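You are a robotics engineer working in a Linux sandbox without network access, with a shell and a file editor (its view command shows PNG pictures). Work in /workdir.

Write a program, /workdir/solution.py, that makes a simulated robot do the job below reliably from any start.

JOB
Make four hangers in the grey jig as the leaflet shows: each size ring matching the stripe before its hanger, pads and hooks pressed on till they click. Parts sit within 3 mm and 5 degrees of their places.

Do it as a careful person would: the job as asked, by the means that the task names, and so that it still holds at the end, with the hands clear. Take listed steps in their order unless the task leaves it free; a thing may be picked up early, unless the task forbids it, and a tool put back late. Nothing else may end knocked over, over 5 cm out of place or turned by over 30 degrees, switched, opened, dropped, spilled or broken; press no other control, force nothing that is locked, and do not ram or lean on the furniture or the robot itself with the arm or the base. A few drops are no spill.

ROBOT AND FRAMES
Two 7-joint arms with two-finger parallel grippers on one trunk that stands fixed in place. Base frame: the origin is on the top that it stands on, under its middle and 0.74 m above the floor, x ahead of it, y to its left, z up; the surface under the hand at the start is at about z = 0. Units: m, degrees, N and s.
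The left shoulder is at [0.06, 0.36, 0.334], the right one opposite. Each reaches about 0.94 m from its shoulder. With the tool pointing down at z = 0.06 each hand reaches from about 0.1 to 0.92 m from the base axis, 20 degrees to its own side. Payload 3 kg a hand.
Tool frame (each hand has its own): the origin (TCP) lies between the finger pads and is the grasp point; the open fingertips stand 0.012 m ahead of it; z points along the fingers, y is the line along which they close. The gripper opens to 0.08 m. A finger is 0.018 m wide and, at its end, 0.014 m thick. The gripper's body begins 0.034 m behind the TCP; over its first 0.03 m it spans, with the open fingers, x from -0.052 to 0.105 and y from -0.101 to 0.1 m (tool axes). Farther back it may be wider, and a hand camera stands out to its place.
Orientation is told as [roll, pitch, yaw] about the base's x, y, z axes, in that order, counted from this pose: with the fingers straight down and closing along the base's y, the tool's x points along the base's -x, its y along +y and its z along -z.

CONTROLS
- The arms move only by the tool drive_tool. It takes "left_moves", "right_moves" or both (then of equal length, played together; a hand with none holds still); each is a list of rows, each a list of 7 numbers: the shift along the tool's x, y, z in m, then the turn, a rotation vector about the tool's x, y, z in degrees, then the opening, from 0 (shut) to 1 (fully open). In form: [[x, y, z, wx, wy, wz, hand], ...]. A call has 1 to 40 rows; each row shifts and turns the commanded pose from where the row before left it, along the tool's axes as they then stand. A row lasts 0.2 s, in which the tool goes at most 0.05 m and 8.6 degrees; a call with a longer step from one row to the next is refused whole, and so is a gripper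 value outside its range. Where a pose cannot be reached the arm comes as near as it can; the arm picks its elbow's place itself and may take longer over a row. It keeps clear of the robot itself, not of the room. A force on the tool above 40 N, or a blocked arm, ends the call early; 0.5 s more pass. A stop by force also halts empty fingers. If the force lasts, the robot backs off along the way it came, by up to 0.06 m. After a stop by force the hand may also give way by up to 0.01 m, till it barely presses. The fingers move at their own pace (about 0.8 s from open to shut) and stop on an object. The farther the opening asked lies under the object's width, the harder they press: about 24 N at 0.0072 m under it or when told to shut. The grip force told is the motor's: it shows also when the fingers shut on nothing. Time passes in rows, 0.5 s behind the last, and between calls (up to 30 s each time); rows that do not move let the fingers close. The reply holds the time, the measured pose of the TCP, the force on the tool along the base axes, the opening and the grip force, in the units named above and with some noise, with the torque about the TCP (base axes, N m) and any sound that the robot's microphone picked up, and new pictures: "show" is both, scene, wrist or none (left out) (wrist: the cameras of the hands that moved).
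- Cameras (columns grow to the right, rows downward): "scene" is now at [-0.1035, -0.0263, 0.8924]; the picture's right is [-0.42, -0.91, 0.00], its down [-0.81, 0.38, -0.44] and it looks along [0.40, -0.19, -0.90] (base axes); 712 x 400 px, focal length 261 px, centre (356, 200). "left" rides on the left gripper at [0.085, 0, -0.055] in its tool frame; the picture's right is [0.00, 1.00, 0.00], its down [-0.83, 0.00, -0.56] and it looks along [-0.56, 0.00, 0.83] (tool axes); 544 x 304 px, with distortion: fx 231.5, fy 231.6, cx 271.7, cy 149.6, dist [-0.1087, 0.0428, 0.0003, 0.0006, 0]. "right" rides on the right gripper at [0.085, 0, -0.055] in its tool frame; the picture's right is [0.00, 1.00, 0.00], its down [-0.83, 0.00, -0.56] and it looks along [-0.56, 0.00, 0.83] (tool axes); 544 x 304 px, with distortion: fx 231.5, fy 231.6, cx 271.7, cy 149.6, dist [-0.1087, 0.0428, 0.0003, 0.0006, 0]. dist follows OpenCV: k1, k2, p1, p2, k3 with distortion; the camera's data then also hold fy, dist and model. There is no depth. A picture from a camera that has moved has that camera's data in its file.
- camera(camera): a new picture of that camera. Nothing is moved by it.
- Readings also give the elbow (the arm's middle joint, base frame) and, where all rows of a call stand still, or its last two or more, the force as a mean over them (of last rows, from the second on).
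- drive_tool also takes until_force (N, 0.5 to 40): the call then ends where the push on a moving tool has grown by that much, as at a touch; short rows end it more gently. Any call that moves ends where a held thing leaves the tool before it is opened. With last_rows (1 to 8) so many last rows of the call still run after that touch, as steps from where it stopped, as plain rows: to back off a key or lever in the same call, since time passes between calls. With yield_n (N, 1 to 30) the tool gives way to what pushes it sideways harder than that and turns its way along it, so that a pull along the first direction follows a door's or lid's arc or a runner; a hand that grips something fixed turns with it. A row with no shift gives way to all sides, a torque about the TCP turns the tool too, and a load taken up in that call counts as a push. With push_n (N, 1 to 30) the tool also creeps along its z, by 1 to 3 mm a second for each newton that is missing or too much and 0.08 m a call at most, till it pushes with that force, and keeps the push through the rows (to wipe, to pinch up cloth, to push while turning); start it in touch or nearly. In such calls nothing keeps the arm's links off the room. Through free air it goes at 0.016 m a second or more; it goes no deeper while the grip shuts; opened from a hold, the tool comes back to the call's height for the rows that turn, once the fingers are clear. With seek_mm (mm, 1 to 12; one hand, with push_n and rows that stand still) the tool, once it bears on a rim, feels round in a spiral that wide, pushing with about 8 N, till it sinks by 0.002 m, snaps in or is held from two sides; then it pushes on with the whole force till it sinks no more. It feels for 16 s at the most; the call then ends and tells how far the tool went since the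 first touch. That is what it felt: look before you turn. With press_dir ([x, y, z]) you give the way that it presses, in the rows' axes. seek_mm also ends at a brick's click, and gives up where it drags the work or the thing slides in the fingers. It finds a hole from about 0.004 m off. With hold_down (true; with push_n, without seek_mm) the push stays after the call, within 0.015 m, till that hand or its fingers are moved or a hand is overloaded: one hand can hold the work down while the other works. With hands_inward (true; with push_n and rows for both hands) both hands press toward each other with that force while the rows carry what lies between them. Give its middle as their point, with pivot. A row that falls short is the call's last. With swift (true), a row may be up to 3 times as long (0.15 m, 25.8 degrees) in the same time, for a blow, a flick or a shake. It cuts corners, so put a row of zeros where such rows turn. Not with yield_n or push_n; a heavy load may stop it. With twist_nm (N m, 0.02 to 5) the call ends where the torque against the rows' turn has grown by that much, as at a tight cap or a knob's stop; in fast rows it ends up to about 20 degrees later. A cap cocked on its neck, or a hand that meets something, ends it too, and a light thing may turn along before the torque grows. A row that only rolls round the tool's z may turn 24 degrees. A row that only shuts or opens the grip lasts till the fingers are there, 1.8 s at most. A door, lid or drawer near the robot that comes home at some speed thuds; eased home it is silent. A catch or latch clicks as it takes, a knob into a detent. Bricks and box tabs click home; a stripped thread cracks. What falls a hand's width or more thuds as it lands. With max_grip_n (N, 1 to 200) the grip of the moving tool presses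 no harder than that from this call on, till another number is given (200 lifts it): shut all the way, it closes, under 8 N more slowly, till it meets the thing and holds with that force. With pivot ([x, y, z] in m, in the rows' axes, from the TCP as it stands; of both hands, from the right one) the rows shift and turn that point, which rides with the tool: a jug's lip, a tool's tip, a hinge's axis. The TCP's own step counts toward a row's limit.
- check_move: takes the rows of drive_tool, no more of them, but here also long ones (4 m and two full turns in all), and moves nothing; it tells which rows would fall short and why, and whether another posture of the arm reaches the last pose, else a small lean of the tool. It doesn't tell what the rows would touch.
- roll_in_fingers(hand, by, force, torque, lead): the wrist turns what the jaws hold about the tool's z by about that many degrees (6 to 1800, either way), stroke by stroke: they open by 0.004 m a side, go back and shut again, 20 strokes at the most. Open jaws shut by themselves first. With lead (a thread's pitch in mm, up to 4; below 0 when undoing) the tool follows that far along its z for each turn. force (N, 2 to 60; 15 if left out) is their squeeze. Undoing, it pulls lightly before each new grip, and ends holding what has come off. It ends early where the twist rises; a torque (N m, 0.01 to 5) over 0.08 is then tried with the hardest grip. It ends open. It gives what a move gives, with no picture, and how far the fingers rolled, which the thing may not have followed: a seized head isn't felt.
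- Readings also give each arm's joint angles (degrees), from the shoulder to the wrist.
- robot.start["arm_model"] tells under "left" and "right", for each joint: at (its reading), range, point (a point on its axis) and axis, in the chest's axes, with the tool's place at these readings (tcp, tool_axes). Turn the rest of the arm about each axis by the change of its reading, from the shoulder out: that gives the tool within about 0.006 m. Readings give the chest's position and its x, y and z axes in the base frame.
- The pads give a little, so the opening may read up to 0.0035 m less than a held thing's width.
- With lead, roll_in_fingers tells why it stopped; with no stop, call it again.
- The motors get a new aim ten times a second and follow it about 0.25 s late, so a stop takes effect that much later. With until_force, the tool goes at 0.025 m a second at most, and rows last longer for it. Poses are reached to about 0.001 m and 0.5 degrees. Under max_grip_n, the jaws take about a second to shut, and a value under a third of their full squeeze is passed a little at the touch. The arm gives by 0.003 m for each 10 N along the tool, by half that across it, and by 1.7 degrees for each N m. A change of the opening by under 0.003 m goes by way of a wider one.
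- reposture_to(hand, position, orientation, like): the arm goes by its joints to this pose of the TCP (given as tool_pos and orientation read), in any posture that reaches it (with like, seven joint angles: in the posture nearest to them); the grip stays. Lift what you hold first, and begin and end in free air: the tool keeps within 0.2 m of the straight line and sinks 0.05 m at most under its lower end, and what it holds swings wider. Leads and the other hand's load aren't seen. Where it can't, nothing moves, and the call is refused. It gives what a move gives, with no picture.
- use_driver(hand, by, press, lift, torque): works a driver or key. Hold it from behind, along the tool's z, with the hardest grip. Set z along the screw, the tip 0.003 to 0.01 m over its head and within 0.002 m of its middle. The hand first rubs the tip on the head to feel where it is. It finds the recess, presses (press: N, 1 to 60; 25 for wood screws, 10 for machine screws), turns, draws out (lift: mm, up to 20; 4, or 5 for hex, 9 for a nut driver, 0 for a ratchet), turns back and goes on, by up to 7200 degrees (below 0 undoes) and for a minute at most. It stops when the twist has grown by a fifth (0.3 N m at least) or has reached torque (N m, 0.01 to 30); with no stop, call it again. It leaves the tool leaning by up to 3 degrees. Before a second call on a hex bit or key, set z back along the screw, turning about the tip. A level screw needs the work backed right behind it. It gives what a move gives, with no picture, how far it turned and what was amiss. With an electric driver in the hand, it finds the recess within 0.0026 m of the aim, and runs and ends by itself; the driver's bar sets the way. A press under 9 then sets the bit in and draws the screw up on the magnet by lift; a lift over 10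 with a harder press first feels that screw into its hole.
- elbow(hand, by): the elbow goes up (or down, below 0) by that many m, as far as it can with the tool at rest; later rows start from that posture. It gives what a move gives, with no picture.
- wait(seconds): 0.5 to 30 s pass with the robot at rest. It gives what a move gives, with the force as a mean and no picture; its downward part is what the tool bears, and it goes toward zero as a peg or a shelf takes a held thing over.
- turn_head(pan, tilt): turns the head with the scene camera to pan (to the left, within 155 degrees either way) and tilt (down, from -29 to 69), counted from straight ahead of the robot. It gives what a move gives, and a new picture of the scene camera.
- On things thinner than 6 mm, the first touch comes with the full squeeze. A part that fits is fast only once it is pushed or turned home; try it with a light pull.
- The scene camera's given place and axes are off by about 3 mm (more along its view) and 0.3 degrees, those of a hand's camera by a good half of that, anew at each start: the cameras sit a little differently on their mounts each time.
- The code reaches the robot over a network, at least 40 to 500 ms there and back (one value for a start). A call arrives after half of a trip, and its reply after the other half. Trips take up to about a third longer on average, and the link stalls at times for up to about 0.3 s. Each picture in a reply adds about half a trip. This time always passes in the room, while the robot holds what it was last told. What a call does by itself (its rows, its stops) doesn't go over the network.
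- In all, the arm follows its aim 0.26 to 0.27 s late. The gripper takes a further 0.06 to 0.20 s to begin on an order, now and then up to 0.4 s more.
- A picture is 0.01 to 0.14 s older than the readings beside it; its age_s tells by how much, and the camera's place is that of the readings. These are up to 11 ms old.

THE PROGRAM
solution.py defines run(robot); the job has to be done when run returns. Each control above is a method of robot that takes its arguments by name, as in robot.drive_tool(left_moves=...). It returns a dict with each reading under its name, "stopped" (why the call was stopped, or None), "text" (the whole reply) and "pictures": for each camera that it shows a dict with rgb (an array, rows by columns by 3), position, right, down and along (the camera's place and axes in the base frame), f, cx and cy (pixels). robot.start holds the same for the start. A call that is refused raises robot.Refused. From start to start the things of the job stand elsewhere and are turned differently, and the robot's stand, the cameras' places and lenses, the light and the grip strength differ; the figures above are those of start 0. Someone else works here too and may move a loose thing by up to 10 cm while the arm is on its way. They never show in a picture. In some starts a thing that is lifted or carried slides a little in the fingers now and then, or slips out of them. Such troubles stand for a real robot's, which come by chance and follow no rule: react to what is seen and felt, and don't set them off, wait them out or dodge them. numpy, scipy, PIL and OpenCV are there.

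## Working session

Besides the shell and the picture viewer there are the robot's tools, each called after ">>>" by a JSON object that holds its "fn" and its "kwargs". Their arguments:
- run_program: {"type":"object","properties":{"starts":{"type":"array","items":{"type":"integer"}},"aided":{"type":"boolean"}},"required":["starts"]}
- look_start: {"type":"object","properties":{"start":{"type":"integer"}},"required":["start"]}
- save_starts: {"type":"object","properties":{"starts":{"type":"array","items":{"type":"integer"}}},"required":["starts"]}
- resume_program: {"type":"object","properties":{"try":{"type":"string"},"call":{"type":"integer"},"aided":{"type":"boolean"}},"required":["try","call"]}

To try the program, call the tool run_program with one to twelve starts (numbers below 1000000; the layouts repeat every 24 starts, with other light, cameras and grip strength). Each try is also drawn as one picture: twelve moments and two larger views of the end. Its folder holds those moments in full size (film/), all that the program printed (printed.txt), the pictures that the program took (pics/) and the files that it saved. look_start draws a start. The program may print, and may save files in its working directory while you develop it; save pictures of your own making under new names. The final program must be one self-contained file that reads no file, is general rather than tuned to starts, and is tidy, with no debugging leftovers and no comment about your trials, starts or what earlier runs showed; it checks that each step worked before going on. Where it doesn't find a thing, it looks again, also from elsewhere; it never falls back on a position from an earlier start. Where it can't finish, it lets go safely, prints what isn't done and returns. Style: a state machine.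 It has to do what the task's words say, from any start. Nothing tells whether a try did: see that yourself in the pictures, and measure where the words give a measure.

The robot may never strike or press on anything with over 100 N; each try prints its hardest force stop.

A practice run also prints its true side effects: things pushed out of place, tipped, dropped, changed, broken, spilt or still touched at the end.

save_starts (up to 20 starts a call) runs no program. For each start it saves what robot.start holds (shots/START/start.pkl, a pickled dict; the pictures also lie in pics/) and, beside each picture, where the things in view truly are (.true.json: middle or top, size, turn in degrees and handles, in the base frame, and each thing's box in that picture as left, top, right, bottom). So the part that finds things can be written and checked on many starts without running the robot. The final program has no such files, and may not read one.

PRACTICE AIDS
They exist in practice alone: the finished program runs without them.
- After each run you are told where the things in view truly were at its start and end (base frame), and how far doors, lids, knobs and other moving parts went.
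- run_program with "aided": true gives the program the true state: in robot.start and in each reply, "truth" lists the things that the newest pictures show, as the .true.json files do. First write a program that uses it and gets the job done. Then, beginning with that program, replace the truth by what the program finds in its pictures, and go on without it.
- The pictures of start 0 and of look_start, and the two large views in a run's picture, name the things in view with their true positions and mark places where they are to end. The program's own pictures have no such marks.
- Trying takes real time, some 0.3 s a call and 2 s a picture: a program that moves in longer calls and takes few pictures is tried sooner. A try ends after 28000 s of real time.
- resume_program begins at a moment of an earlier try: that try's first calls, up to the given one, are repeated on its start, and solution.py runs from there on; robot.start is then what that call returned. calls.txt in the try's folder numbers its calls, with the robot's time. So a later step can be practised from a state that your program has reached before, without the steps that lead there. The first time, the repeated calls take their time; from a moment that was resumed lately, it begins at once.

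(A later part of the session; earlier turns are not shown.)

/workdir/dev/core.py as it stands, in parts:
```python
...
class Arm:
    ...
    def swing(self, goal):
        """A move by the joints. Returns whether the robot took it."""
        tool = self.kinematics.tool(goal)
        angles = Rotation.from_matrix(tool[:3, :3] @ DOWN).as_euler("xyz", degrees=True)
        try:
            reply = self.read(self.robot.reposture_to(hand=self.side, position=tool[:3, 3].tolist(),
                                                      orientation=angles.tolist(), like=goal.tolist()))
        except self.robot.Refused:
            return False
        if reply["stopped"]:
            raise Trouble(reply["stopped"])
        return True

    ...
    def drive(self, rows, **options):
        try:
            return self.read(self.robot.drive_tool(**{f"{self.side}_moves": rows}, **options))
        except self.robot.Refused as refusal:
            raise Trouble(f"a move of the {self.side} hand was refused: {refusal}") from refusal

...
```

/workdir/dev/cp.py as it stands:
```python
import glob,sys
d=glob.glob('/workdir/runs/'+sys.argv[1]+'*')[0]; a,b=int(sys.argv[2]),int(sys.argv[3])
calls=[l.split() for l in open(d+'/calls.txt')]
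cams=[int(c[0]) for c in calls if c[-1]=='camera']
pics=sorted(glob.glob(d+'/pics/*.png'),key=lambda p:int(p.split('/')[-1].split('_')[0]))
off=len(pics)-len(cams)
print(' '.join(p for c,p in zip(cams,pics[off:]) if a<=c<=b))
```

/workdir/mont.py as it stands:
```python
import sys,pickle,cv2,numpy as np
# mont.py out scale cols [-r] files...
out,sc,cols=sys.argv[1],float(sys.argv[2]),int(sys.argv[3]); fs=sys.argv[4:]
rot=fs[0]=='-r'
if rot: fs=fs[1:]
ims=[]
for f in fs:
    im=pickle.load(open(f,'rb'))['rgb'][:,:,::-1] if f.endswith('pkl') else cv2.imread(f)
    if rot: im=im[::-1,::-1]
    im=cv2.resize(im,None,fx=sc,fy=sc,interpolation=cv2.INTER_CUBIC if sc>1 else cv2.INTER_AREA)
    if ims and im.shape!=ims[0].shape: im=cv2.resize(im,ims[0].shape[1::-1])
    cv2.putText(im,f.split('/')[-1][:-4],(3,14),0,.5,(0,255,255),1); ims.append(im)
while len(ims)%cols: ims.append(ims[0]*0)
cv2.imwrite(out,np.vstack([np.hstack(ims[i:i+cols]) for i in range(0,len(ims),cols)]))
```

>>> {"fn": "run_program", "kwargs": {"starts": [264,270,271,272,273,275,277,278,279,280,282,283]}}

```text
start 264: the program ran to its end; ended at 1583 s after 847 calls; force stops 0; side effects: none; picture: runs/041_start264/film.png
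truly, at the start (base frame, m): white hanger body middle [0.302, 0.145, 0.051], turned -90.0 degrees; yellow size ring middle [0.199, 0.141, 0.006], turned -90.0 degrees; white hanger body middle [0.346, 0.145, 0.051], turned -90.0 degrees; red size ring middle [0.167, 0.002, 0.006], turned 124.0 degrees; white hanger body middle [0.39, 0.145, 0.051], turned -90.0 degrees; green size ring middle [0.211, 0.271, 0.01], turned 31.0 degrees; white hanger body middle [0.434, 0.145, 0.051], turned -90.0 degrees; blue size ring middle [0.25, 0.04, 0.014], turned 93.0 degrees; grey shoulder pad middle [0.178, -0.25, 0.009], turned -15.0 degrees; black swivel hook middle [0.312, -0.342, 0.043], turned 19.0 degrees; grey shoulder pad middle [0.284, -0.695, 0.009], turned 0.0 degrees; grey shoulder pad middle [0.164, -0.144, 0.009], turned -17.0 degrees; black swivel hook middle [0.39, -0.68, 0.035], turned -46.0 degrees; grey shoulder pad middle [0.356, -0.498, 0.017], turned 60.0 degrees; grey shoulder pad middle [0.182, -0.312, 0.009], turned 52.0 degrees; grey shoulder pad middle [0.312, -0.413, 0.017], turned -44.0 degrees
truly, at the end (base frame, m): white hanger body middle [0.251, -0.161, 0.055], turned -90.0 degrees; yellow size ring middle [0.25, -0.161, 0.08], turned -90.0 degrees; white hanger body middle [0.307, -0.16, 0.055], turned -90.0 degrees; red size ring middle [0.307, -0.16, 0.08], turned 119.0 degrees; white hanger body middle [0.363, -0.16, 0.055], turned -90.0 degrees; white hanger body middle [0.419, -0.16, 0.055], turned -90.0 degrees; blue size ring middle [0.419, -0.159, 0.08], turned 95.0 degrees; grey shoulder pad middle [0.419, -0.06, 0.039], turned -90.0 degrees; grey shoulder pad middle [0.251, -0.261, 0.039], turned -90.0 degrees; black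 swivel hook middle [0.312, -0.342, 0.043], turned 19.0 degrees; grey shoulder pad middle [0.364, -0.26, 0.039], turned 90.0 degrees; grey shoulder pad middle [0.363, -0.06, 0.039], turned -90.0 degrees; black swivel hook middle [0.39, -0.68, 0.035], turned -46.0 degrees; grey shoulder pad middle [0.307, -0.06, 0.039], turned 90.0 degrees; grey shoulder pad middle [0.307, -0.26, 0.039], turned 90.0 degrees; black swivel hook middle [0.154, -0.63, 0.035], turned 14.0 degrees
Setback in carry: the pad slipped out of the fingers
Setback in inspect: no pad is to be seen where it was
Setback in inspect: no pad is to be seen where it was
Setback in carry: stopped (right hand): the held thing left the tool; the commanded pose is now the measured one
Setback in inspect: no ring is to be seen where it was
Setback in plan: there is no way to take the ring
Setback in plan: there is no way to take the ring
Setback in plan: there is no way to take the ring
Setback in plan: there is no way to take the ring
Setback in plan: there is no way to take the ring
Setback in plan: there is no way to take the ring
Setback in plan: there is no way to take the ring
Setback in plan: there is no way to take the ring
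Not done: ring of hanger 2, hook of hanger 1, hook of hanger 2, hook of hanger 3, hook of hanger 4

start 270: the program ran to its end; ended at 1636 s after 853 calls; force stops 0; side effects: none; picture: runs/041_start270/film.png
truly, at the start (base frame, m): white hanger body middle [0.302, 0.245, 0.051], turned -90.0 degrees; yellow size ring middle [0.231, 0.403, 0.006], turned -44.0 degrees; white hanger body middle [0.346, 0.245, 0.051], turned -90.0 degrees; red size ring middle [0.213, 0.121, 0.011], turned -85.0 degrees; white hanger body middle [0.39, 0.245, 0.051], turned -90.0 degrees; green size ring middle [0.163, 0.395, 0.006], turned 68.0 degrees; white hanger body middle [0.434, 0.245, 0.051], turned -90.0 degrees; blue size ring middle [0.168, 0.045, 0.006], turned -14.0 degrees; grey shoulder pad middle [0.348, -0.369, 0.017], turned 61.0 degrees; grey shoulder pad middle [0.465, -0.54, 0.009], turned -20.0 degrees; grey shoulder pad middle [0.168, -0.34, 0.009], turned 83.0 degrees; grey shoulder pad middle [0.213, -0.25, 0.012], turned 102.0 degrees; black swivel hook middle [0.174, -0.162, 0.035], turned -72.0 degrees; grey shoulder pad middle [0.444, -0.254, 0.016], turned -8.0 degrees; grey shoulder pad middle [0.362, -0.299, 0.017], turned 92.0 degrees; grey shoulder pad middle [0.42, -0.355, 0.017], turned -3.0 degrees
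truly, at the end (base frame, m): white hanger body middle [0.251, -0.059, 0.055], turned -90.0 degrees; yellow size ring middle [0.251, -0.059, 0.08], turned -45.0 degrees; white hanger body middle [0.307, -0.06, 0.055], turned -90.0 degrees; red size ring middle [0.307, -0.061, 0.08], turned -100.0 degrees; white hanger body middle [0.363, -0.06, 0.055], turned -90.0 degrees; green size ring middle [0.363, -0.061, 0.08], turned 78.0 degrees; white hanger body middle [0.419, -0.059, 0.055], turned -90.0 degrees; blue size ring middle [0.419, -0.059, 0.08], turned -33.0 degrees; grey shoulder pad middle [0.363, 0.04, 0.039], turned 90.0 degrees; grey shoulder pad middle [0.307, 0.04, 0.039], turned -90.0 degrees; black swivel hook middle [0.251, -0.059, 0.121], turned -90.0 degrees; grey shoulder pad middle [0.251, -0.159, 0.039], turned -90.0 degrees; grey shoulder pad middle [0.419, -0.159, 0.039], turned -90.0 degrees; black swivel hook middle [0.419, -0.059, 0.121], turned -90.0 degrees; grey shoulder pad middle [0.251, 0.041, 0.039], turned -90.0 degrees; grey shoulder pad middle [0.363, -0.16, 0.039], turned 90.0 degrees
Setback in pick: the pad is not where it was
Setback in inspect: no pad is to be seen where it was
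Setback in pick: the left arm has no free path
All four hangers are made.

start 271: the program ran to its end; ended at 1341 s after 746 calls; force stops 0; side effects: none; picture: runs/041_start271/film.png
truly, at the start (base frame, m): white hanger body middle [0.295, 0.449, 0.051], turned -92.0 degrees; white hanger body middle [0.339, 0.447, 0.051], turned -92.0 degrees; white hanger body middle [0.383, 0.446, 0.051], turned -92.0 degrees; white hanger body middle [0.427, 0.445, 0.051], turned -92.0 degrees; blue size ring middle [0.22, 0.341, 0.014], turned 116.0 degrees; grey shoulder pad middle [0.148, -0.145, 0.009], turned 114.0 degrees; grey shoulder pad middle [0.071, -0.166, 0.009], turned -147.0 degrees; black swivel hook middle [0.111, 0.157, 0.035], turned -76.0 degrees; grey shoulder pad middle [0.47, -0.288, 0.009], turned 64.0 degrees; grey shoulder pad middle [0.422, -0.19, 0.017], turned -55.0 degrees; black swivel hook middle [0.376, -0.356, 0.035], turned -30.0 degrees; grey shoulder pad middle [0.326, -0.191, 0.017], turned -98.0 degrees; grey shoulder pad middle [0.428, -0.055, 0.017], turned -15.0 degrees; black swivel hook middle [0.361, -0.268, 0.043], turned 99.0 degrees; grey shoulder pad middle [0.259, -0.139, 0.017], turned -55.0 degrees; grey shoulder pad middle [0.372, -0.145, 0.017], turned -94.0 degrees
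truly, at the end (base frame, m): white hanger body middle [0.251, 0.14, 0.055], turned 90.0 degrees; yellow size ring middle [0.251, 0.14, 0.08], turned 85.0 degrees; white hanger body middle [0.307, 0.14, 0.055], turned -90.0 degrees; red size ring middle [0.307, 0.14, 0.08], turned -70.0 degrees; white hanger body middle [0.363, 0.14, 0.055], turned -90.0 degrees; green size ring middle [0.363, 0.141, 0.08], turned -78.0 degrees; white hanger body middle [0.419, 0.14, 0.055], turned -90.0 degrees; blue size ring middle [0.419, 0.141, 0.08], turned 107.0 degrees; grey shoulder pad middle [0.307, 0.24, 0.039], turned 90.0 degrees; grey shoulder pad middle [0.419, 0.24, 0.039], turned -90.0 degrees; black swivel hook middle [0.307, 0.14, 0.121], turned -89.0 degrees; grey shoulder pad middle [0.251, 0.24, 0.039], turned -90.0 degrees; grey shoulder pad middle [0.251, 0.04, 0.039], turned -90.0 degrees; black swivel hook middle [0.363, 0.14, 0.121], turned -90.0 degrees; grey shoulder pad middle [0.307, 0.04, 0.039], turned -90.0 degrees; grey shoulder pad middle [0.363, 0.24, 0.039], turned -90.0 degrees
Setback in carry: stopped (left hand): the held thing left the tool; the commanded pose is now the measured one
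Setback in inspect: no pad is to be seen where it was
Setback in pick: the fingers did not close on the pad as planned
Setback in inspect: no pad is to be seen where it was
All four hangers are made.

start 272: the program ran to its end; ended at 1269 s after 720 calls; force stops 0; side effects: none; picture: runs/041_start272/film.png
truly, at the start (base frame, m): white hanger body middle [0.304, 0.244, 0.051], turned -90.0 degrees; yellow size ring middle [0.253, 0.343, 0.014], turned 127.0 degrees; white hanger body middle [0.348, 0.245, 0.051], turned -90.0 degrees; red size ring middle [0.265, 0.423, 0.006], turned 124.0 degrees; white hanger body middle [0.392, 0.245, 0.051], turned -90.0 degrees; green size ring middle [0.185, -0.067, 0.006], turned -59.0 degrees; white hanger body middle [0.436, 0.245, 0.051], turned -90.0 degrees; blue size ring middle [0.175, 0.059, 0.006], turned 8.0 degrees; grey shoulder pad middle [0.363, -0.432, 0.017], turned 16.0 degrees; grey shoulder pad middle [0.472, -0.526, 0.009], turned -20.0 degrees; black swivel hook middle [0.465, -0.373, 0.033], turned -30.0 degrees; grey shoulder pad middle [0.276, -0.246, 0.017], turned -49.0 degrees; grey shoulder pad middle [0.135, -0.116, 0.009], turned 66.0 degrees; black swivel hook middle [0.366, -0.551, 0.016], turned 160.0 degrees; black swivel hook middle [0.471, -0.296, 0.035], turned -127.0 degrees; grey shoulder pad middle [0.111, -0.167, 0.009], turned -172.0 degrees
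truly, at the end (base frame, m): white hanger body middle [0.251, -0.06, 0.055], turned -90.0 degrees; white hanger body middle [0.307, -0.06, 0.055], turned -90.0 degrees; white hanger body middle [0.363, -0.06, 0.055], turned -90.0 degrees; white hanger body middle [0.419, -0.06, 0.055], turned -90.0 degrees; blue size ring middle [0.419, -0.059, 0.08], turned -1.0 degrees; grey shoulder pad middle [0.363, -0.16, 0.039], turned 90.0 degrees; grey shoulder pad middle [0.307, -0.16, 0.039], turned 90.0 degrees; black swivel hook middle [0.419, -0.06, 0.121], turned -91.0 degrees; grey shoulder pad middle [0.419, -0.16, 0.039], turned -90.0 degrees; grey shoulder pad middle [0.419, 0.04, 0.039], turned 90.0 degrees; black swivel hook middle [0.307, -0.06, 0.121], turned -90.0 degrees; grey shoulder pad middle [0.307, 0.04, 0.039], turned -90.0 degrees; grey shoulder pad middle [0.251, 0.04, 0.039], turned -90.0 degrees; black swivel hook middle [0.251, -0.06, 0.121], turned -90.0 degrees; grey shoulder pad middle [0.363, 0.04, 0.039], turned -90.0 degrees; grey shoulder pad middle [0.251, -0.16, 0.039], turned 90.0 degrees
Setback in pick: the pad is not where it was
Setback in inspect: no pad is to be seen where it was
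All four hangers are made.

start 273: the program ran to its end; ended at 1304 s after 712 calls; force stops 0; side effects: none; picture: runs/041_start273/film.png
truly, at the start (base frame, m): white hanger body middle [0.302, 0.345, 0.051], turned -90.0 degrees; yellow size ring middle [0.132, 0.129, 0.006], turned 105.0 degrees; white hanger body middle [0.346, 0.345, 0.051], turned -90.0 degrees; red size ring middle [0.212, 0.307, 0.011], turned -159.0 degrees; white hanger body middle [0.39, 0.345, 0.051], turned -90.0 degrees; green size ring middle [0.214, 0.231, 0.011], turned -114.0 degrees; white hanger body middle [0.434, 0.345, 0.051], turned -90.0 degrees; grey shoulder pad middle [0.156, 0.033, 0.009], turned -173.0 degrees; grey shoulder pad middle [0.253, -0.487, 0.009], turned 102.0 degrees; black swivel hook middle [0.454, -0.282, 0.035], turned 57.0 degrees; grey shoulder pad middle [0.47, -0.22, 0.009], turned -144.0 degrees; grey shoulder pad middle [0.259, -0.315, 0.017], turned 180.0 degrees; black swivel hook middle [0.461, -0.443, 0.035], turned 29.0 degrees; grey shoulder pad middle [0.415, -0.138, 0.017], turned -35.0 degrees; grey shoulder pad middle [0.345, -0.481, 0.009], turned 31.0 degrees; black swivel hook middle [0.175, -0.161, 0.035], turned -25.0 degrees
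truly, at the end (base frame, m): white hanger body middle [0.251, 0.04, 0.055], turned -90.0 degrees; yellow size ring middle [0.25, 0.039, 0.08], turned 110.0 degrees; white hanger body middle [0.307, 0.04, 0.055], turned -90.0 degrees; red size ring middle [0.307, 0.041, 0.08], turned -178.0 degrees; white hanger body middle [0.363, 0.04, 0.055], turned -90.0 degrees; green size ring middle [0.363, 0.04, 0.08], turned -149.0 degrees; white hanger body middle [0.419, 0.04, 0.055], turned -90.0 degrees; blue size ring middle [0.419, 0.041, 0.08], turned 57.0 degrees; grey shoulder pad middle [0.419, -0.06, 0.039], turned 90.0 degrees; grey shoulder pad middle [0.307, -0.06, 0.039], turned 90.0 degrees; black swivel hook middle [0.307, 0.04, 0.121], turned -90.0 degrees; grey shoulder pad middle [0.251, 0.14, 0.039], turned -90.0 degrees; grey shoulder pad middle [0.307, 0.14, 0.039], turned 90.0 degrees; black swivel hook middle [0.363, 0.04, 0.121], turned -89.0 degrees; grey shoulder pad middle [0.251, -0.06, 0.039], turned 90.0 degrees; grey shoulder pad middle [0.363, 0.14, 0.039], turned 90.0 degrees
Setback in pick: the pad is not where it was
Setback in inspect: no pad is to be seen where it was
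All four hangers are made.

start 275: the program ran to its end; ended at 1456 s after 776 calls; force stops 0; side effects: none; picture: runs/041_start275/film.png
truly, at the start (base frame, m): white hanger body middle [0.302, 0.345, 0.051], turned -90.0 degrees; yellow size ring middle [0.164, 0.244, 0.006], turned -98.0 degrees; white hanger body middle [0.346, 0.345, 0.051], turned -90.0 degrees; white hanger body middle [0.39, 0.345, 0.051], turned -90.0 degrees; green size ring middle [0.122, 0.032, 0.006], turned -54.0 degrees; white hanger body middle [0.434, 0.345, 0.051], turned -90.0 degrees; blue size ring middle [0.139, 0.201, 0.006], turned 110.0 degrees; grey shoulder pad middle [0.332, -0.418, 0.012], turned 34.0 degrees; grey shoulder pad middle [0.159, -0.208, 0.009], turned -43.0 degrees; black swivel hook middle [0.403, -0.214, 0.043], turned -14.0 degrees; grey shoulder pad middle [0.472, -0.333, 0.009], turned -140.0 degrees; grey shoulder pad middle [0.3, -0.207, 0.017], turned 127.0 degrees; black swivel hook middle [0.165, -0.128, 0.035], turned 94.0 degrees; grey shoulder pad middle [0.395, -0.489, 0.009], turned -167.0 degrees; grey shoulder pad middle [0.252, -0.453, 0.009], turned -149.0 degrees; black swivel hook middle [0.389, -0.145, 0.043], turned -155.0 degrees
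truly, at the end (base frame, m): white hanger body middle [0.251, 0.04, 0.055], turned -90.0 degrees; yellow size ring middle [0.251, 0.039, 0.08], turned -89.0 degrees; white hanger body middle [0.307, 0.04, 0.055], turned -90.0 degrees; red size ring middle [0.306, 0.04, 0.08], turned -67.0 degrees; white hanger body middle [0.362, 0.04, 0.055], turned -90.0 degrees; green size ring middle [0.362, 0.04, 0.08], turned -61.0 degrees; white hanger body middle [0.419, 0.04, 0.055], turned -90.0 degrees; blue size ring middle [0.42, 0.04, 0.08], turned 89.0 degrees; grey shoulder pad middle [0.251, -0.06, 0.039], turned 90.0 degrees; grey shoulder pad middle [0.362, -0.06, 0.039], turned -90.0 degrees; black swivel hook middle [0.251, 0.04, 0.121], turned -90.0 degrees; grey shoulder pad middle [0.307, 0.14, 0.039], turned -90.0 degrees; grey shoulder pad middle [0.419, 0.14, 0.039], turned 90.0 degrees; black swivel hook middle [0.419, 0.04, 0.121], turned -90.0 degrees; grey shoulder pad middle [0.363, 0.14, 0.039], turned 90.0 degrees; grey shoulder pad middle [0.307, -0.06, 0.039], turned -90.0 degrees
Setback in pick: the left arm has no free path
All four hangers are made.

start 277: the program ran to its end; ended at 1351 s after 671 calls; force stops 0; side effects: none; picture: runs/041_start277/film.png
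truly, at the start (base frame, m): white hanger body middle [0.302, 0.445, 0.051], turned -90.0 degrees; white hanger body middle [0.346, 0.445, 0.051], turned -90.0 degrees; red size ring middle [0.262, 0.469, 0.014], turned -69.0 degrees; white hanger body middle [0.39, 0.445, 0.051], turned -90.0 degrees; green size ring middle [0.159, 0.117, 0.006], turned 24.0 degrees; white hanger body middle [0.434, 0.445, 0.051], turned -90.0 degrees; blue size ring middle [0.302, 0.619, 0.006], turned -86.0 degrees; grey shoulder pad middle [0.168, -0.209, 0.009], turned 101.0 degrees; grey shoulder pad middle [0.454, -0.05, 0.014], turned 166.0 degrees; black swivel hook middle [0.322, -0.217, 0.043], turned -6.0 degrees; grey shoulder pad middle [0.414, -0.367, 0.009], turned -163.0 degrees; grey shoulder pad middle [0.448, -0.258, 0.015], turned 163.0 degrees; black swivel hook middle [0.331, -0.386, 0.035], turned -155.0 degrees; grey shoulder pad middle [0.17, -0.091, 0.009], turned 174.0 degrees; grey shoulder pad middle [0.327, -0.142, 0.017], turned 71.0 degrees; black swivel hook middle [0.274, -0.089, 0.043], turned 45.0 degrees
truly, at the end (base frame, m): white hanger body middle [0.251, 0.14, 0.055], turned -90.0 degrees; yellow size ring middle [0.251, 0.14, 0.08], turned 153.0 degrees; white hanger body middle [0.307, 0.139, 0.055], turned -90.0 degrees; red size ring middle [0.307, 0.14, 0.08], turned 11.0 degrees; white hanger body middle [0.363, 0.14, 0.055], turned -90.0 degrees; green size ring middle [0.363, 0.141, 0.08], turned 29.0 degrees; white hanger body middle [0.418, 0.14, 0.055], turned -90.0 degrees; blue size ring middle [0.418, 0.14, 0.08], turned -79.0 degrees; grey shoulder pad middle [0.418, 0.24, 0.039], turned 90.0 degrees; grey shoulder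 pad middle [0.307, 0.239, 0.039], turned 90.0 degrees; black swivel hook middle [0.251, 0.14, 0.121], turned -90.0 degrees; grey shoulder pad middle [0.363, 0.24, 0.039], turned -90.0 degrees; grey shoulder pad middle [0.251, 0.04, 0.039], turned -89.0 degrees; black swivel hook middle [0.363, 0.14, 0.121], turned -90.0 degrees; grey shoulder pad middle [0.418, 0.04, 0.039], turned -90.0 degrees; grey shoulder pad middle [0.363, 0.04, 0.039], turned 90.0 degrees
All four hangers are made.

start 278: the program ran to its end; ended at 1395 s after 751 calls; force stops 0; side effects: none; picture: runs/041_start278/film.png
truly, at the start (base frame, m): white hanger body middle [0.302, 0.345, 0.051], turned -90.0 degrees; yellow size ring middle [0.482, 0.355, 0.006], turned -65.0 degrees; white hanger body middle [0.346, 0.345, 0.051], turned -90.0 degrees; red size ring middle [0.191, 0.339, 0.006], turned -156.0 degrees; white hanger body middle [0.39, 0.345, 0.051], turned -90.0 degrees; green size ring middle [0.188, 0.048, 0.006], turned 57.0 degrees; white hanger body middle [0.434, 0.345, 0.051], turned -90.0 degrees; blue size ring middle [0.262, 0.406, 0.014], turned 46.0 degrees; grey shoulder pad middle [0.449, -0.183, 0.014], turned -1.0 degrees; grey shoulder pad middle [0.162, -0.142, 0.009], turned -155.0 degrees; black swivel hook middle [0.387, -0.447, 0.035], turned 133.0 degrees; grey shoulder pad middle [0.124, -0.066, 0.009], turned 164.0 degrees; black swivel hook middle [0.375, -0.201, 0.043], turned 153.0 degrees; grey shoulder pad middle [0.228, -0.192, 0.017], turned -50.0 degrees; grey shoulder pad middle [0.321, -0.376, 0.017], turned -45.0 degrees; black swivel hook middle [0.31, -0.303, 0.043], turned 168.0 degrees
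truly, at the end (base frame, m): white hanger body middle [0.251, 0.04, 0.055], turned -90.0 degrees; yellow size ring middle [0.251, 0.041, 0.08], turned 172.0 degrees; white hanger body middle [0.307, 0.041, 0.055], turned -90.0 degrees; red size ring middle [0.307, 0.041, 0.08], turned -86.0 degrees; white hanger body middle [0.363, 0.041, 0.055], turned -90.0 degrees; green size ring middle [0.362, 0.04, 0.08], turned 63.0 degrees; white hanger body middle [0.418, 0.041, 0.055], turned -90.0 degrees; blue size ring middle [0.419, 0.04, 0.08], turned 59.0 degrees; grey shoulder pad middle [0.363, 0.141, 0.039], turned -90.0 degrees; grey shoulder pad middle [0.307, -0.059, 0.039], turned -90.0 degrees; black swivel hook middle [0.418, 0.041, 0.121], turned -90.0 degrees; grey shoulder pad middle [0.307, 0.141, 0.039], turned 90.0 degrees; grey shoulder pad middle [0.418, -0.059, 0.039], turned 90.0 degrees; black swivel hook middle [0.363, 0.041, 0.121], turned -90.0 degrees; grey shoulder pad middle [0.418, 0.141, 0.039], turned -90.0 degrees; grey shoulder pad middle [0.363, -0.059, 0.039], turned -90.0 degrees
All four hangers are made.

start 279: the program ran to its end; ended at 1285 s after 718 calls; force stops 0; side effects: none; picture: runs/041_start279/film.png
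truly, at the start (base frame, m): white hanger body middle [0.293, 0.453, 0.051], turned -88.0 degrees; white hanger body middle [0.336, 0.454, 0.051], turned -88.0 degrees; white hanger body middle [0.38, 0.456, 0.051], turned -88.0 degrees; white hanger body middle [0.424, 0.458, 0.051], turned -88.0 degrees; grey shoulder pad middle [0.34, -0.071, 0.017], turned -177.0 degrees; grey shoulder pad middle [0.405, -0.31, 0.016], turned 112.0 degrees; black swivel hook middle [0.162, -0.03, 0.035], turned 140.0 degrees; grey shoulder pad middle [0.174, 0.043, 0.009], turned 125.0 degrees; grey shoulder pad middle [0.457, -0.31, 0.012], turned 121.0 degrees; black swivel hook middle [0.181, -0.202, 0.006], turned -106.0 degrees; grey shoulder pad middle [0.222, -0.13, 0.017], turned -166.0 degrees; grey shoulder pad middle [0.254, -0.188, 0.017], turned 180.0 degrees; black swivel hook middle [0.281, -0.395, 0.035], turned 50.0 degrees; grey shoulder pad middle [0.449, -0.229, 0.012], turned -78.0 degrees; grey shoulder pad middle [0.366, -0.211, 0.017], turned 95.0 degrees; black swivel hook middle [0.172, -0.171, 0.035], turned 10.0 degrees
truly, at the end (base frame, m): white hanger body middle [0.251, 0.14, 0.055], turned -90.0 degrees; yellow size ring middle [0.251, 0.141, 0.08], turned -132.0 degrees; white hanger body middle [0.307, 0.14, 0.055], turned -90.0 degrees; red size ring middle [0.307, 0.139, 0.08], turned -103.0 degrees; white hanger body middle [0.363, 0.14, 0.055], turned -90.0 degrees; green size ring middle [0.363, 0.14, 0.08], turned -122.0 degrees; white hanger body middle [0.419, 0.14, 0.055], turned -90.0 degrees; blue size ring middle [0.418, 0.14, 0.08], turned -77.0 degrees; grey shoulder pad middle [0.363, 0.24, 0.039], turned -90.0 degrees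; grey shoulder pad middle [0.307, 0.24, 0.039], turned 90.0 degrees; black swivel hook middle [0.251, 0.14, 0.121], turned -90.0 degrees; grey shoulder pad middle [0.419, 0.04, 0.039], turned 90.0 degrees; grey shoulder pad middle [0.251, 0.04, 0.039], turned -90.0 degrees; black swivel hook middle [0.307, 0.14, 0.121], turned -90.0 degrees; grey shoulder pad middle [0.363, 0.04, 0.039], turned 90.0 degrees; grey shoulder pad middle [0.419, 0.24, 0.039], turned -90.0 degrees
Setback in pick: the hook is not where it was
Setback in pick: the hook is not where it was
All four hangers are made.

start 280: the program ran to its end; ended at 1470 s after 795 calls; force stops 0; side effects: none; picture: runs/041_start280/film.png
truly, at the start (base frame, m): white hanger body middle [0.302, 0.245, 0.051], turned -90.0 degrees; yellow size ring middle [0.482, 0.276, 0.006], turned 49.0 degrees; white hanger body middle [0.346, 0.245, 0.051], turned -90.0 degrees; red size ring middle [0.059, 0.187, 0.006], turned 0.0 degrees; white hanger body middle [0.39, 0.245, 0.051], turned -90.0 degrees; green size ring middle [0.196, 0.352, 0.006], turned -152.0 degrees; white hanger body middle [0.434, 0.245, 0.051], turned -90.0 degrees; blue size ring middle [0.17, -0.033, 0.006], turned -40.0 degrees; grey shoulder pad middle [0.4, -0.281, 0.017], turned 22.0 degrees; grey shoulder pad middle [0.165, -0.237, 0.009], turned -121.0 degrees; grey shoulder pad middle [0.262, -0.595, 0.009], turned 72.0 degrees; grey shoulder pad middle [0.364, -0.366, 0.017], turned 81.0 degrees; black swivel hook middle [0.19, -0.339, 0.035], turned 71.0 degrees; grey shoulder pad middle [0.164, -0.111, 0.009], turned -101.0 degrees; grey shoulder pad middle [0.389, -0.589, 0.009], turned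 132.0 degrees; black swivel hook middle [0.428, -0.4, 0.043], turned -157.0 degrees
truly, at the end (base frame, m): white hanger body middle [0.251, -0.06, 0.055], turned -90.0 degrees; yellow size ring middle [0.25, -0.061, 0.08], turned 58.0 degrees; white hanger body middle [0.307, -0.06, 0.055], turned -90.0 degrees; red size ring middle [0.307, -0.06, 0.08], turned 11.0 degrees; white hanger body middle [0.363, -0.061, 0.055], turned -90.0 degrees; green size ring middle [0.364, -0.061, 0.08], turned -170.0 degrees; white hanger body middle [0.419, -0.061, 0.055], turned -90.0 degrees; blue size ring middle [0.42, -0.061, 0.08], turned -40.0 degrees; grey shoulder pad middle [0.307, -0.16, 0.039], turned -90.0 degrees; grey shoulder pad middle [0.251, 0.04, 0.039], turned -90.0 degrees; black swivel hook middle [0.363, -0.06, 0.121], turned -90.0 degrees; grey shoulder pad middle [0.251, -0.16, 0.039], turned -90.0 degrees; grey shoulder pad middle [0.363, 0.039, 0.039], turned 90.0 degrees; black swivel hook middle [0.419, -0.06, 0.121], turned -90.0 degrees; grey shoulder pad middle [0.419, 0.039, 0.039], turned -90.0 degrees; grey shoulder pad middle [0.419, -0.161, 0.039], turned 90.0 degrees
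All four hangers are made.

start 282: the program ran to its end; ended at 1189 s after 637 calls; force stops 0; side effects: none; picture: runs/041_start282/film.png
truly, at the start (base frame, m): white hanger body middle [0.302, 0.445, 0.051], turned -90.0 degrees; yellow size ring middle [0.246, 0.308, 0.014], turned 128.0 degrees; white hanger body middle [0.346, 0.445, 0.051], turned -90.0 degrees; white hanger body middle [0.39, 0.445, 0.051], turned -90.0 degrees; green size ring middle [0.184, 0.236, 0.006], turned 135.0 degrees; white hanger body middle [0.434, 0.445, 0.051], turned -90.0 degrees; grey shoulder pad middle [0.281, -0.038, 0.017], turned 60.0 degrees; grey shoulder pad middle [0.474, -0.238, 0.009], turned -129.0 degrees; black swivel hook middle [0.413, -0.075, 0.043], turned 171.0 degrees; grey shoulder pad middle [0.191, -0.175, 0.009], turned 135.0 degrees; grey shoulder pad middle [0.381, -0.176, 0.017], turned -162.0 degrees; black swivel hook middle [0.423, -0.367, 0.035], turned -1.0 degrees; grey shoulder pad middle [0.478, -0.137, 0.009], turned -109.0 degrees; grey shoulder pad middle [0.278, -0.199, 0.017], turned -150.0 degrees; black swivel hook middle [0.176, -0.062, 0.035], turned 159.0 degrees; grey shoulder pad middle [0.351, -0.061, 0.017], turned -2.0 degrees
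truly, at the end (base frame, m): white hanger body middle [0.251, 0.14, 0.055], turned -90.0 degrees; yellow size ring middle [0.251, 0.139, 0.08], turned 128.0 degrees; white hanger body middle [0.307, 0.14, 0.055], turned -90.0 degrees; red size ring middle [0.307, 0.141, 0.08], turned -31.0 degrees; white hanger body middle [0.363, 0.14, 0.055], turned -90.0 degrees; green size ring middle [0.363, 0.14, 0.08], turned 159.0 degrees; white hanger body middle [0.419, 0.14, 0.055], turned -90.0 degrees; blue size ring middle [0.418, 0.14, 0.08], turned 101.0 degrees; grey shoulder pad middle [0.251, 0.04, 0.039], turned 90.0 degrees; grey shoulder pad middle [0.251, 0.24, 0.039], turned 89.0 degrees; black swivel hook middle [0.251, 0.14, 0.121], turned -90.0 degrees; grey shoulder pad middle [0.363, 0.04, 0.039], turned 90.0 degrees; grey shoulder pad middle [0.419, 0.04, 0.039], turned -90.0 degrees; black swivel hook middle [0.363, 0.14, 0.121], turned -90.0 degrees; grey shoulder pad middle [0.307, 0.24, 0.039], turned -90.0 degrees; grey shoulder pad middle [0.362, 0.24, 0.039], turned -90.0 degrees
All four hangers are made.

start 283: the program ran to its end; ended at 1616 s after 787 calls; force stops 0; side effects: none; picture: runs/041_start283/film.png
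truly, at the start (base frame, m): white hanger body middle [0.298, 0.148, 0.051], turned -92.0 degrees; yellow size ring middle [0.128, 0.105, 0.006], turned 8.0 degrees; white hanger body middle [0.342, 0.146, 0.051], turned -92.0 degrees; red size ring middle [0.041, 0.109, 0.006], turned 88.0 degrees; white hanger body middle [0.386, 0.144, 0.051], turned -92.0 degrees; green size ring middle [0.234, 0.187, 0.014], turned -32.0 degrees; white hanger body middle [0.43, 0.142, 0.051], turned -92.0 degrees; blue size ring middle [0.177, 0.06, 0.006], turned -118.0 degrees; grey shoulder pad middle [0.182, -0.171, 0.009], turned -79.0 degrees; grey shoulder pad middle [0.177, -0.365, 0.009], turned -148.0 degrees; black swivel hook middle [0.467, -0.472, 0.035], turned -174.0 degrees; grey shoulder pad middle [0.39, -0.548, 0.017], turned -142.0 degrees; grey shoulder pad middle [0.349, -0.378, 0.017], turned 103.0 degrees; black swivel hook middle [0.156, -0.252, 0.035], turned -22.0 degrees; grey shoulder pad middle [0.334, -0.513, 0.017], turned 12.0 degrees; grey shoulder pad middle [0.436, -0.658, 0.009], turned 28.0 degrees
truly, at the end (base frame, m): white hanger body middle [0.25, -0.159, 0.055], turned -90.0 degrees; yellow size ring middle [0.25, -0.158, 0.08], turned -140.0 degrees; white hanger body middle [0.305, -0.16, 0.055], turned -90.0 degrees; red size ring middle [0.305, -0.16, 0.08], turned 48.0 degrees; white hanger body middle [0.361, -0.16, 0.055], turned -90.0 degrees; green size ring middle [0.362, -0.161, 0.08], turned -26.0 degrees; white hanger body middle [0.418, -0.161, 0.055], turned -90.0 degrees; blue size ring middle [0.418, -0.161, 0.08], turned -131.0 degrees; grey shoulder pad middle [0.305, -0.26, 0.039], turned -90.0 degrees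; grey shoulder pad middle [0.249, -0.259, 0.039], turned -90.0 degrees; black swivel hook middle [0.361, -0.16, 0.121], turned -90.0 degrees; grey shoulder pad middle [0.361, -0.26, 0.039], turned -90.0 degrees; grey shoulder pad middle [0.306, -0.06, 0.039], turned 90.0 degrees; black swivel hook middle [0.305, -0.16, 0.121], turned -90.0 degrees; grey shoulder pad middle [0.362, -0.06, 0.039], turned 90.0 degrees; grey shoulder pad middle [0.25, -0.059, 0.039], turned -90.0 degrees
Setback in pick: the left arm cannot reach down
All four hangers are made.
```

```bash
cd /workdir; grep "wait" runs/041_start264/calls.txt | tr '\n' ';'; echo; python dev/cp.py 041_start264 700 850 | sed 's/[^ ]*\///g'
```

```text
324 612.8 s wait;658 1216.4 s wait;
763_right.png 765_right.png 767_right.png 770_right.png 773_right.png 775_right.png 778_right.png 780_right.png 782_right.png 785_right.png 789_left.png 791_left.png 793_left.png 795_left.png 797_left.png 799_left.png 801_left.png 803_left.png 805_left.png 810_right.png 812_right.png 814_right.png 816_right.png 818_right.png 820_right.png 822_right.png 824_right.png 826_right.png 830_left.png 832_left.png 834_left.png 836_left.png 838_left.png 840_left.png 842_left.png 846_right.png 848_right.png 850_right.png 852_right.png 855_right.png 857_right.png 859_right.png 861_right.png 863_right.png 867_left.png 869_left.png 871_left.png 873_left.png 875_left.png 877_left.png 879_left.png 881_left.png 883_left.png 887_right.png 889_right.png 891_right.png 893_right.png 895_right.png 897_right.png 899_right.png 901_right.png 903_right.png
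```

View /workdir/runs/041_start264/film.png

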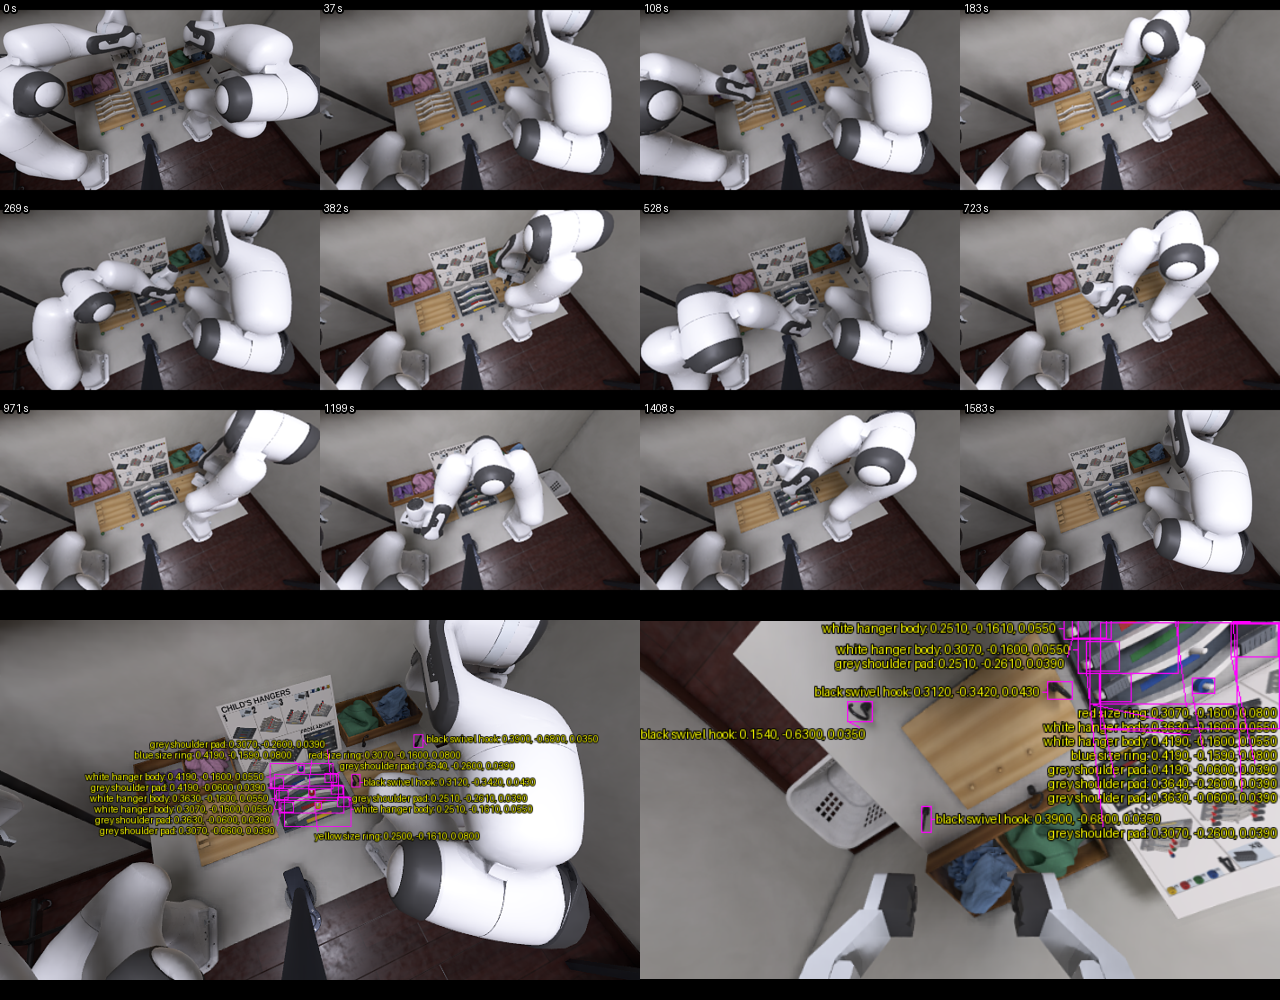

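```bash
cd /workdir; sed -n 645,730p runs/041_start264/calls.txt | sed 's/reposture_to/R/;s/drive_tool/D/;s/camera/C/' | tr '\n' ';'; echo; P=runs/041_start264/pics; python mont.py v/a.png 1.3 2 $P/763_right.png $P/765_right.png $P/767_right.png $P/770_right.png $P/773_right.png $P/775_right.png
```

```text
645 1194.5 s R;646 1196.6 s R;647 1198.9 s R;648 1199.7 s D;649 1199.7 s check_move;650 1203.1 s D;651 1203.1 s C;652 1205.7 s D;653 1206.7 s D;654 1208.7 s D;655 1210.0 s D;656 1211.7 s R;657 1213.8 s R;658 1216.4 s wait;659 1217.5 s D;660 1220.9 s R;661 1221.0 s C;662 1222.5 s R;663 1222.6 s C;664 1224.9 s R;665 1225.0 s C;666 1228.0 s R;667 1228.1 s C;668 1231.9 s R;669 1232.0 s C;670 1235.0 s R;671 1235.0 s C;672 1237.4 s R;673 1239.8 s R;674 1239.8 s C;675 1249.2 s R;676 1249.2 s C;677 1252.1 s R;678 1252.1 s C;679 1254.6 s R;680 1256.9 s R;681 1257.0 s C;682 1265.9 s R;683 1266.0 s C;684 1268.9 s R;685 1268.9 s C;686 1271.3 s R;687 1273.5 s R;688 1273.6 s C;689 1282.7 s R;690 1282.8 s C;691 1285.7 s R;692 1285.8 s C;693 1288.4 s R;694 1290.5 s R;695 1290.6 s C;696 1300.3 s R;697 1300.4 s C;698 1303.3 s R;699 1303.3 s C;700 1305.8 s R;701 1308.1 s R;702 1308.1 s C;703 1317.7 s R;704 1317.7 s C;705 1320.6 s R;706 1320.7 s C;707 1323.2 s R;708 1325.5 s R;709 1325.5 s C;710 1336.2 s R;711 1336.2 s C;712 1339.1 s R;713 1339.2 s C;714 1341.7 s R;715 1344.0 s R;716 1344.0 s C;717 1355.2 s R;718 1355.2 s C;719 1358.1 s R;720 1358.1 s C;721 1360.7 s R;722 1363.0 s R;723 1363.0 s C;724 1375.6 s R;725 1378.4 s R;726 1381.8 s R;727 1381.8 s C;728 1384.2 s R;729 1384.2 s C;730 1387.2 s R;
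```

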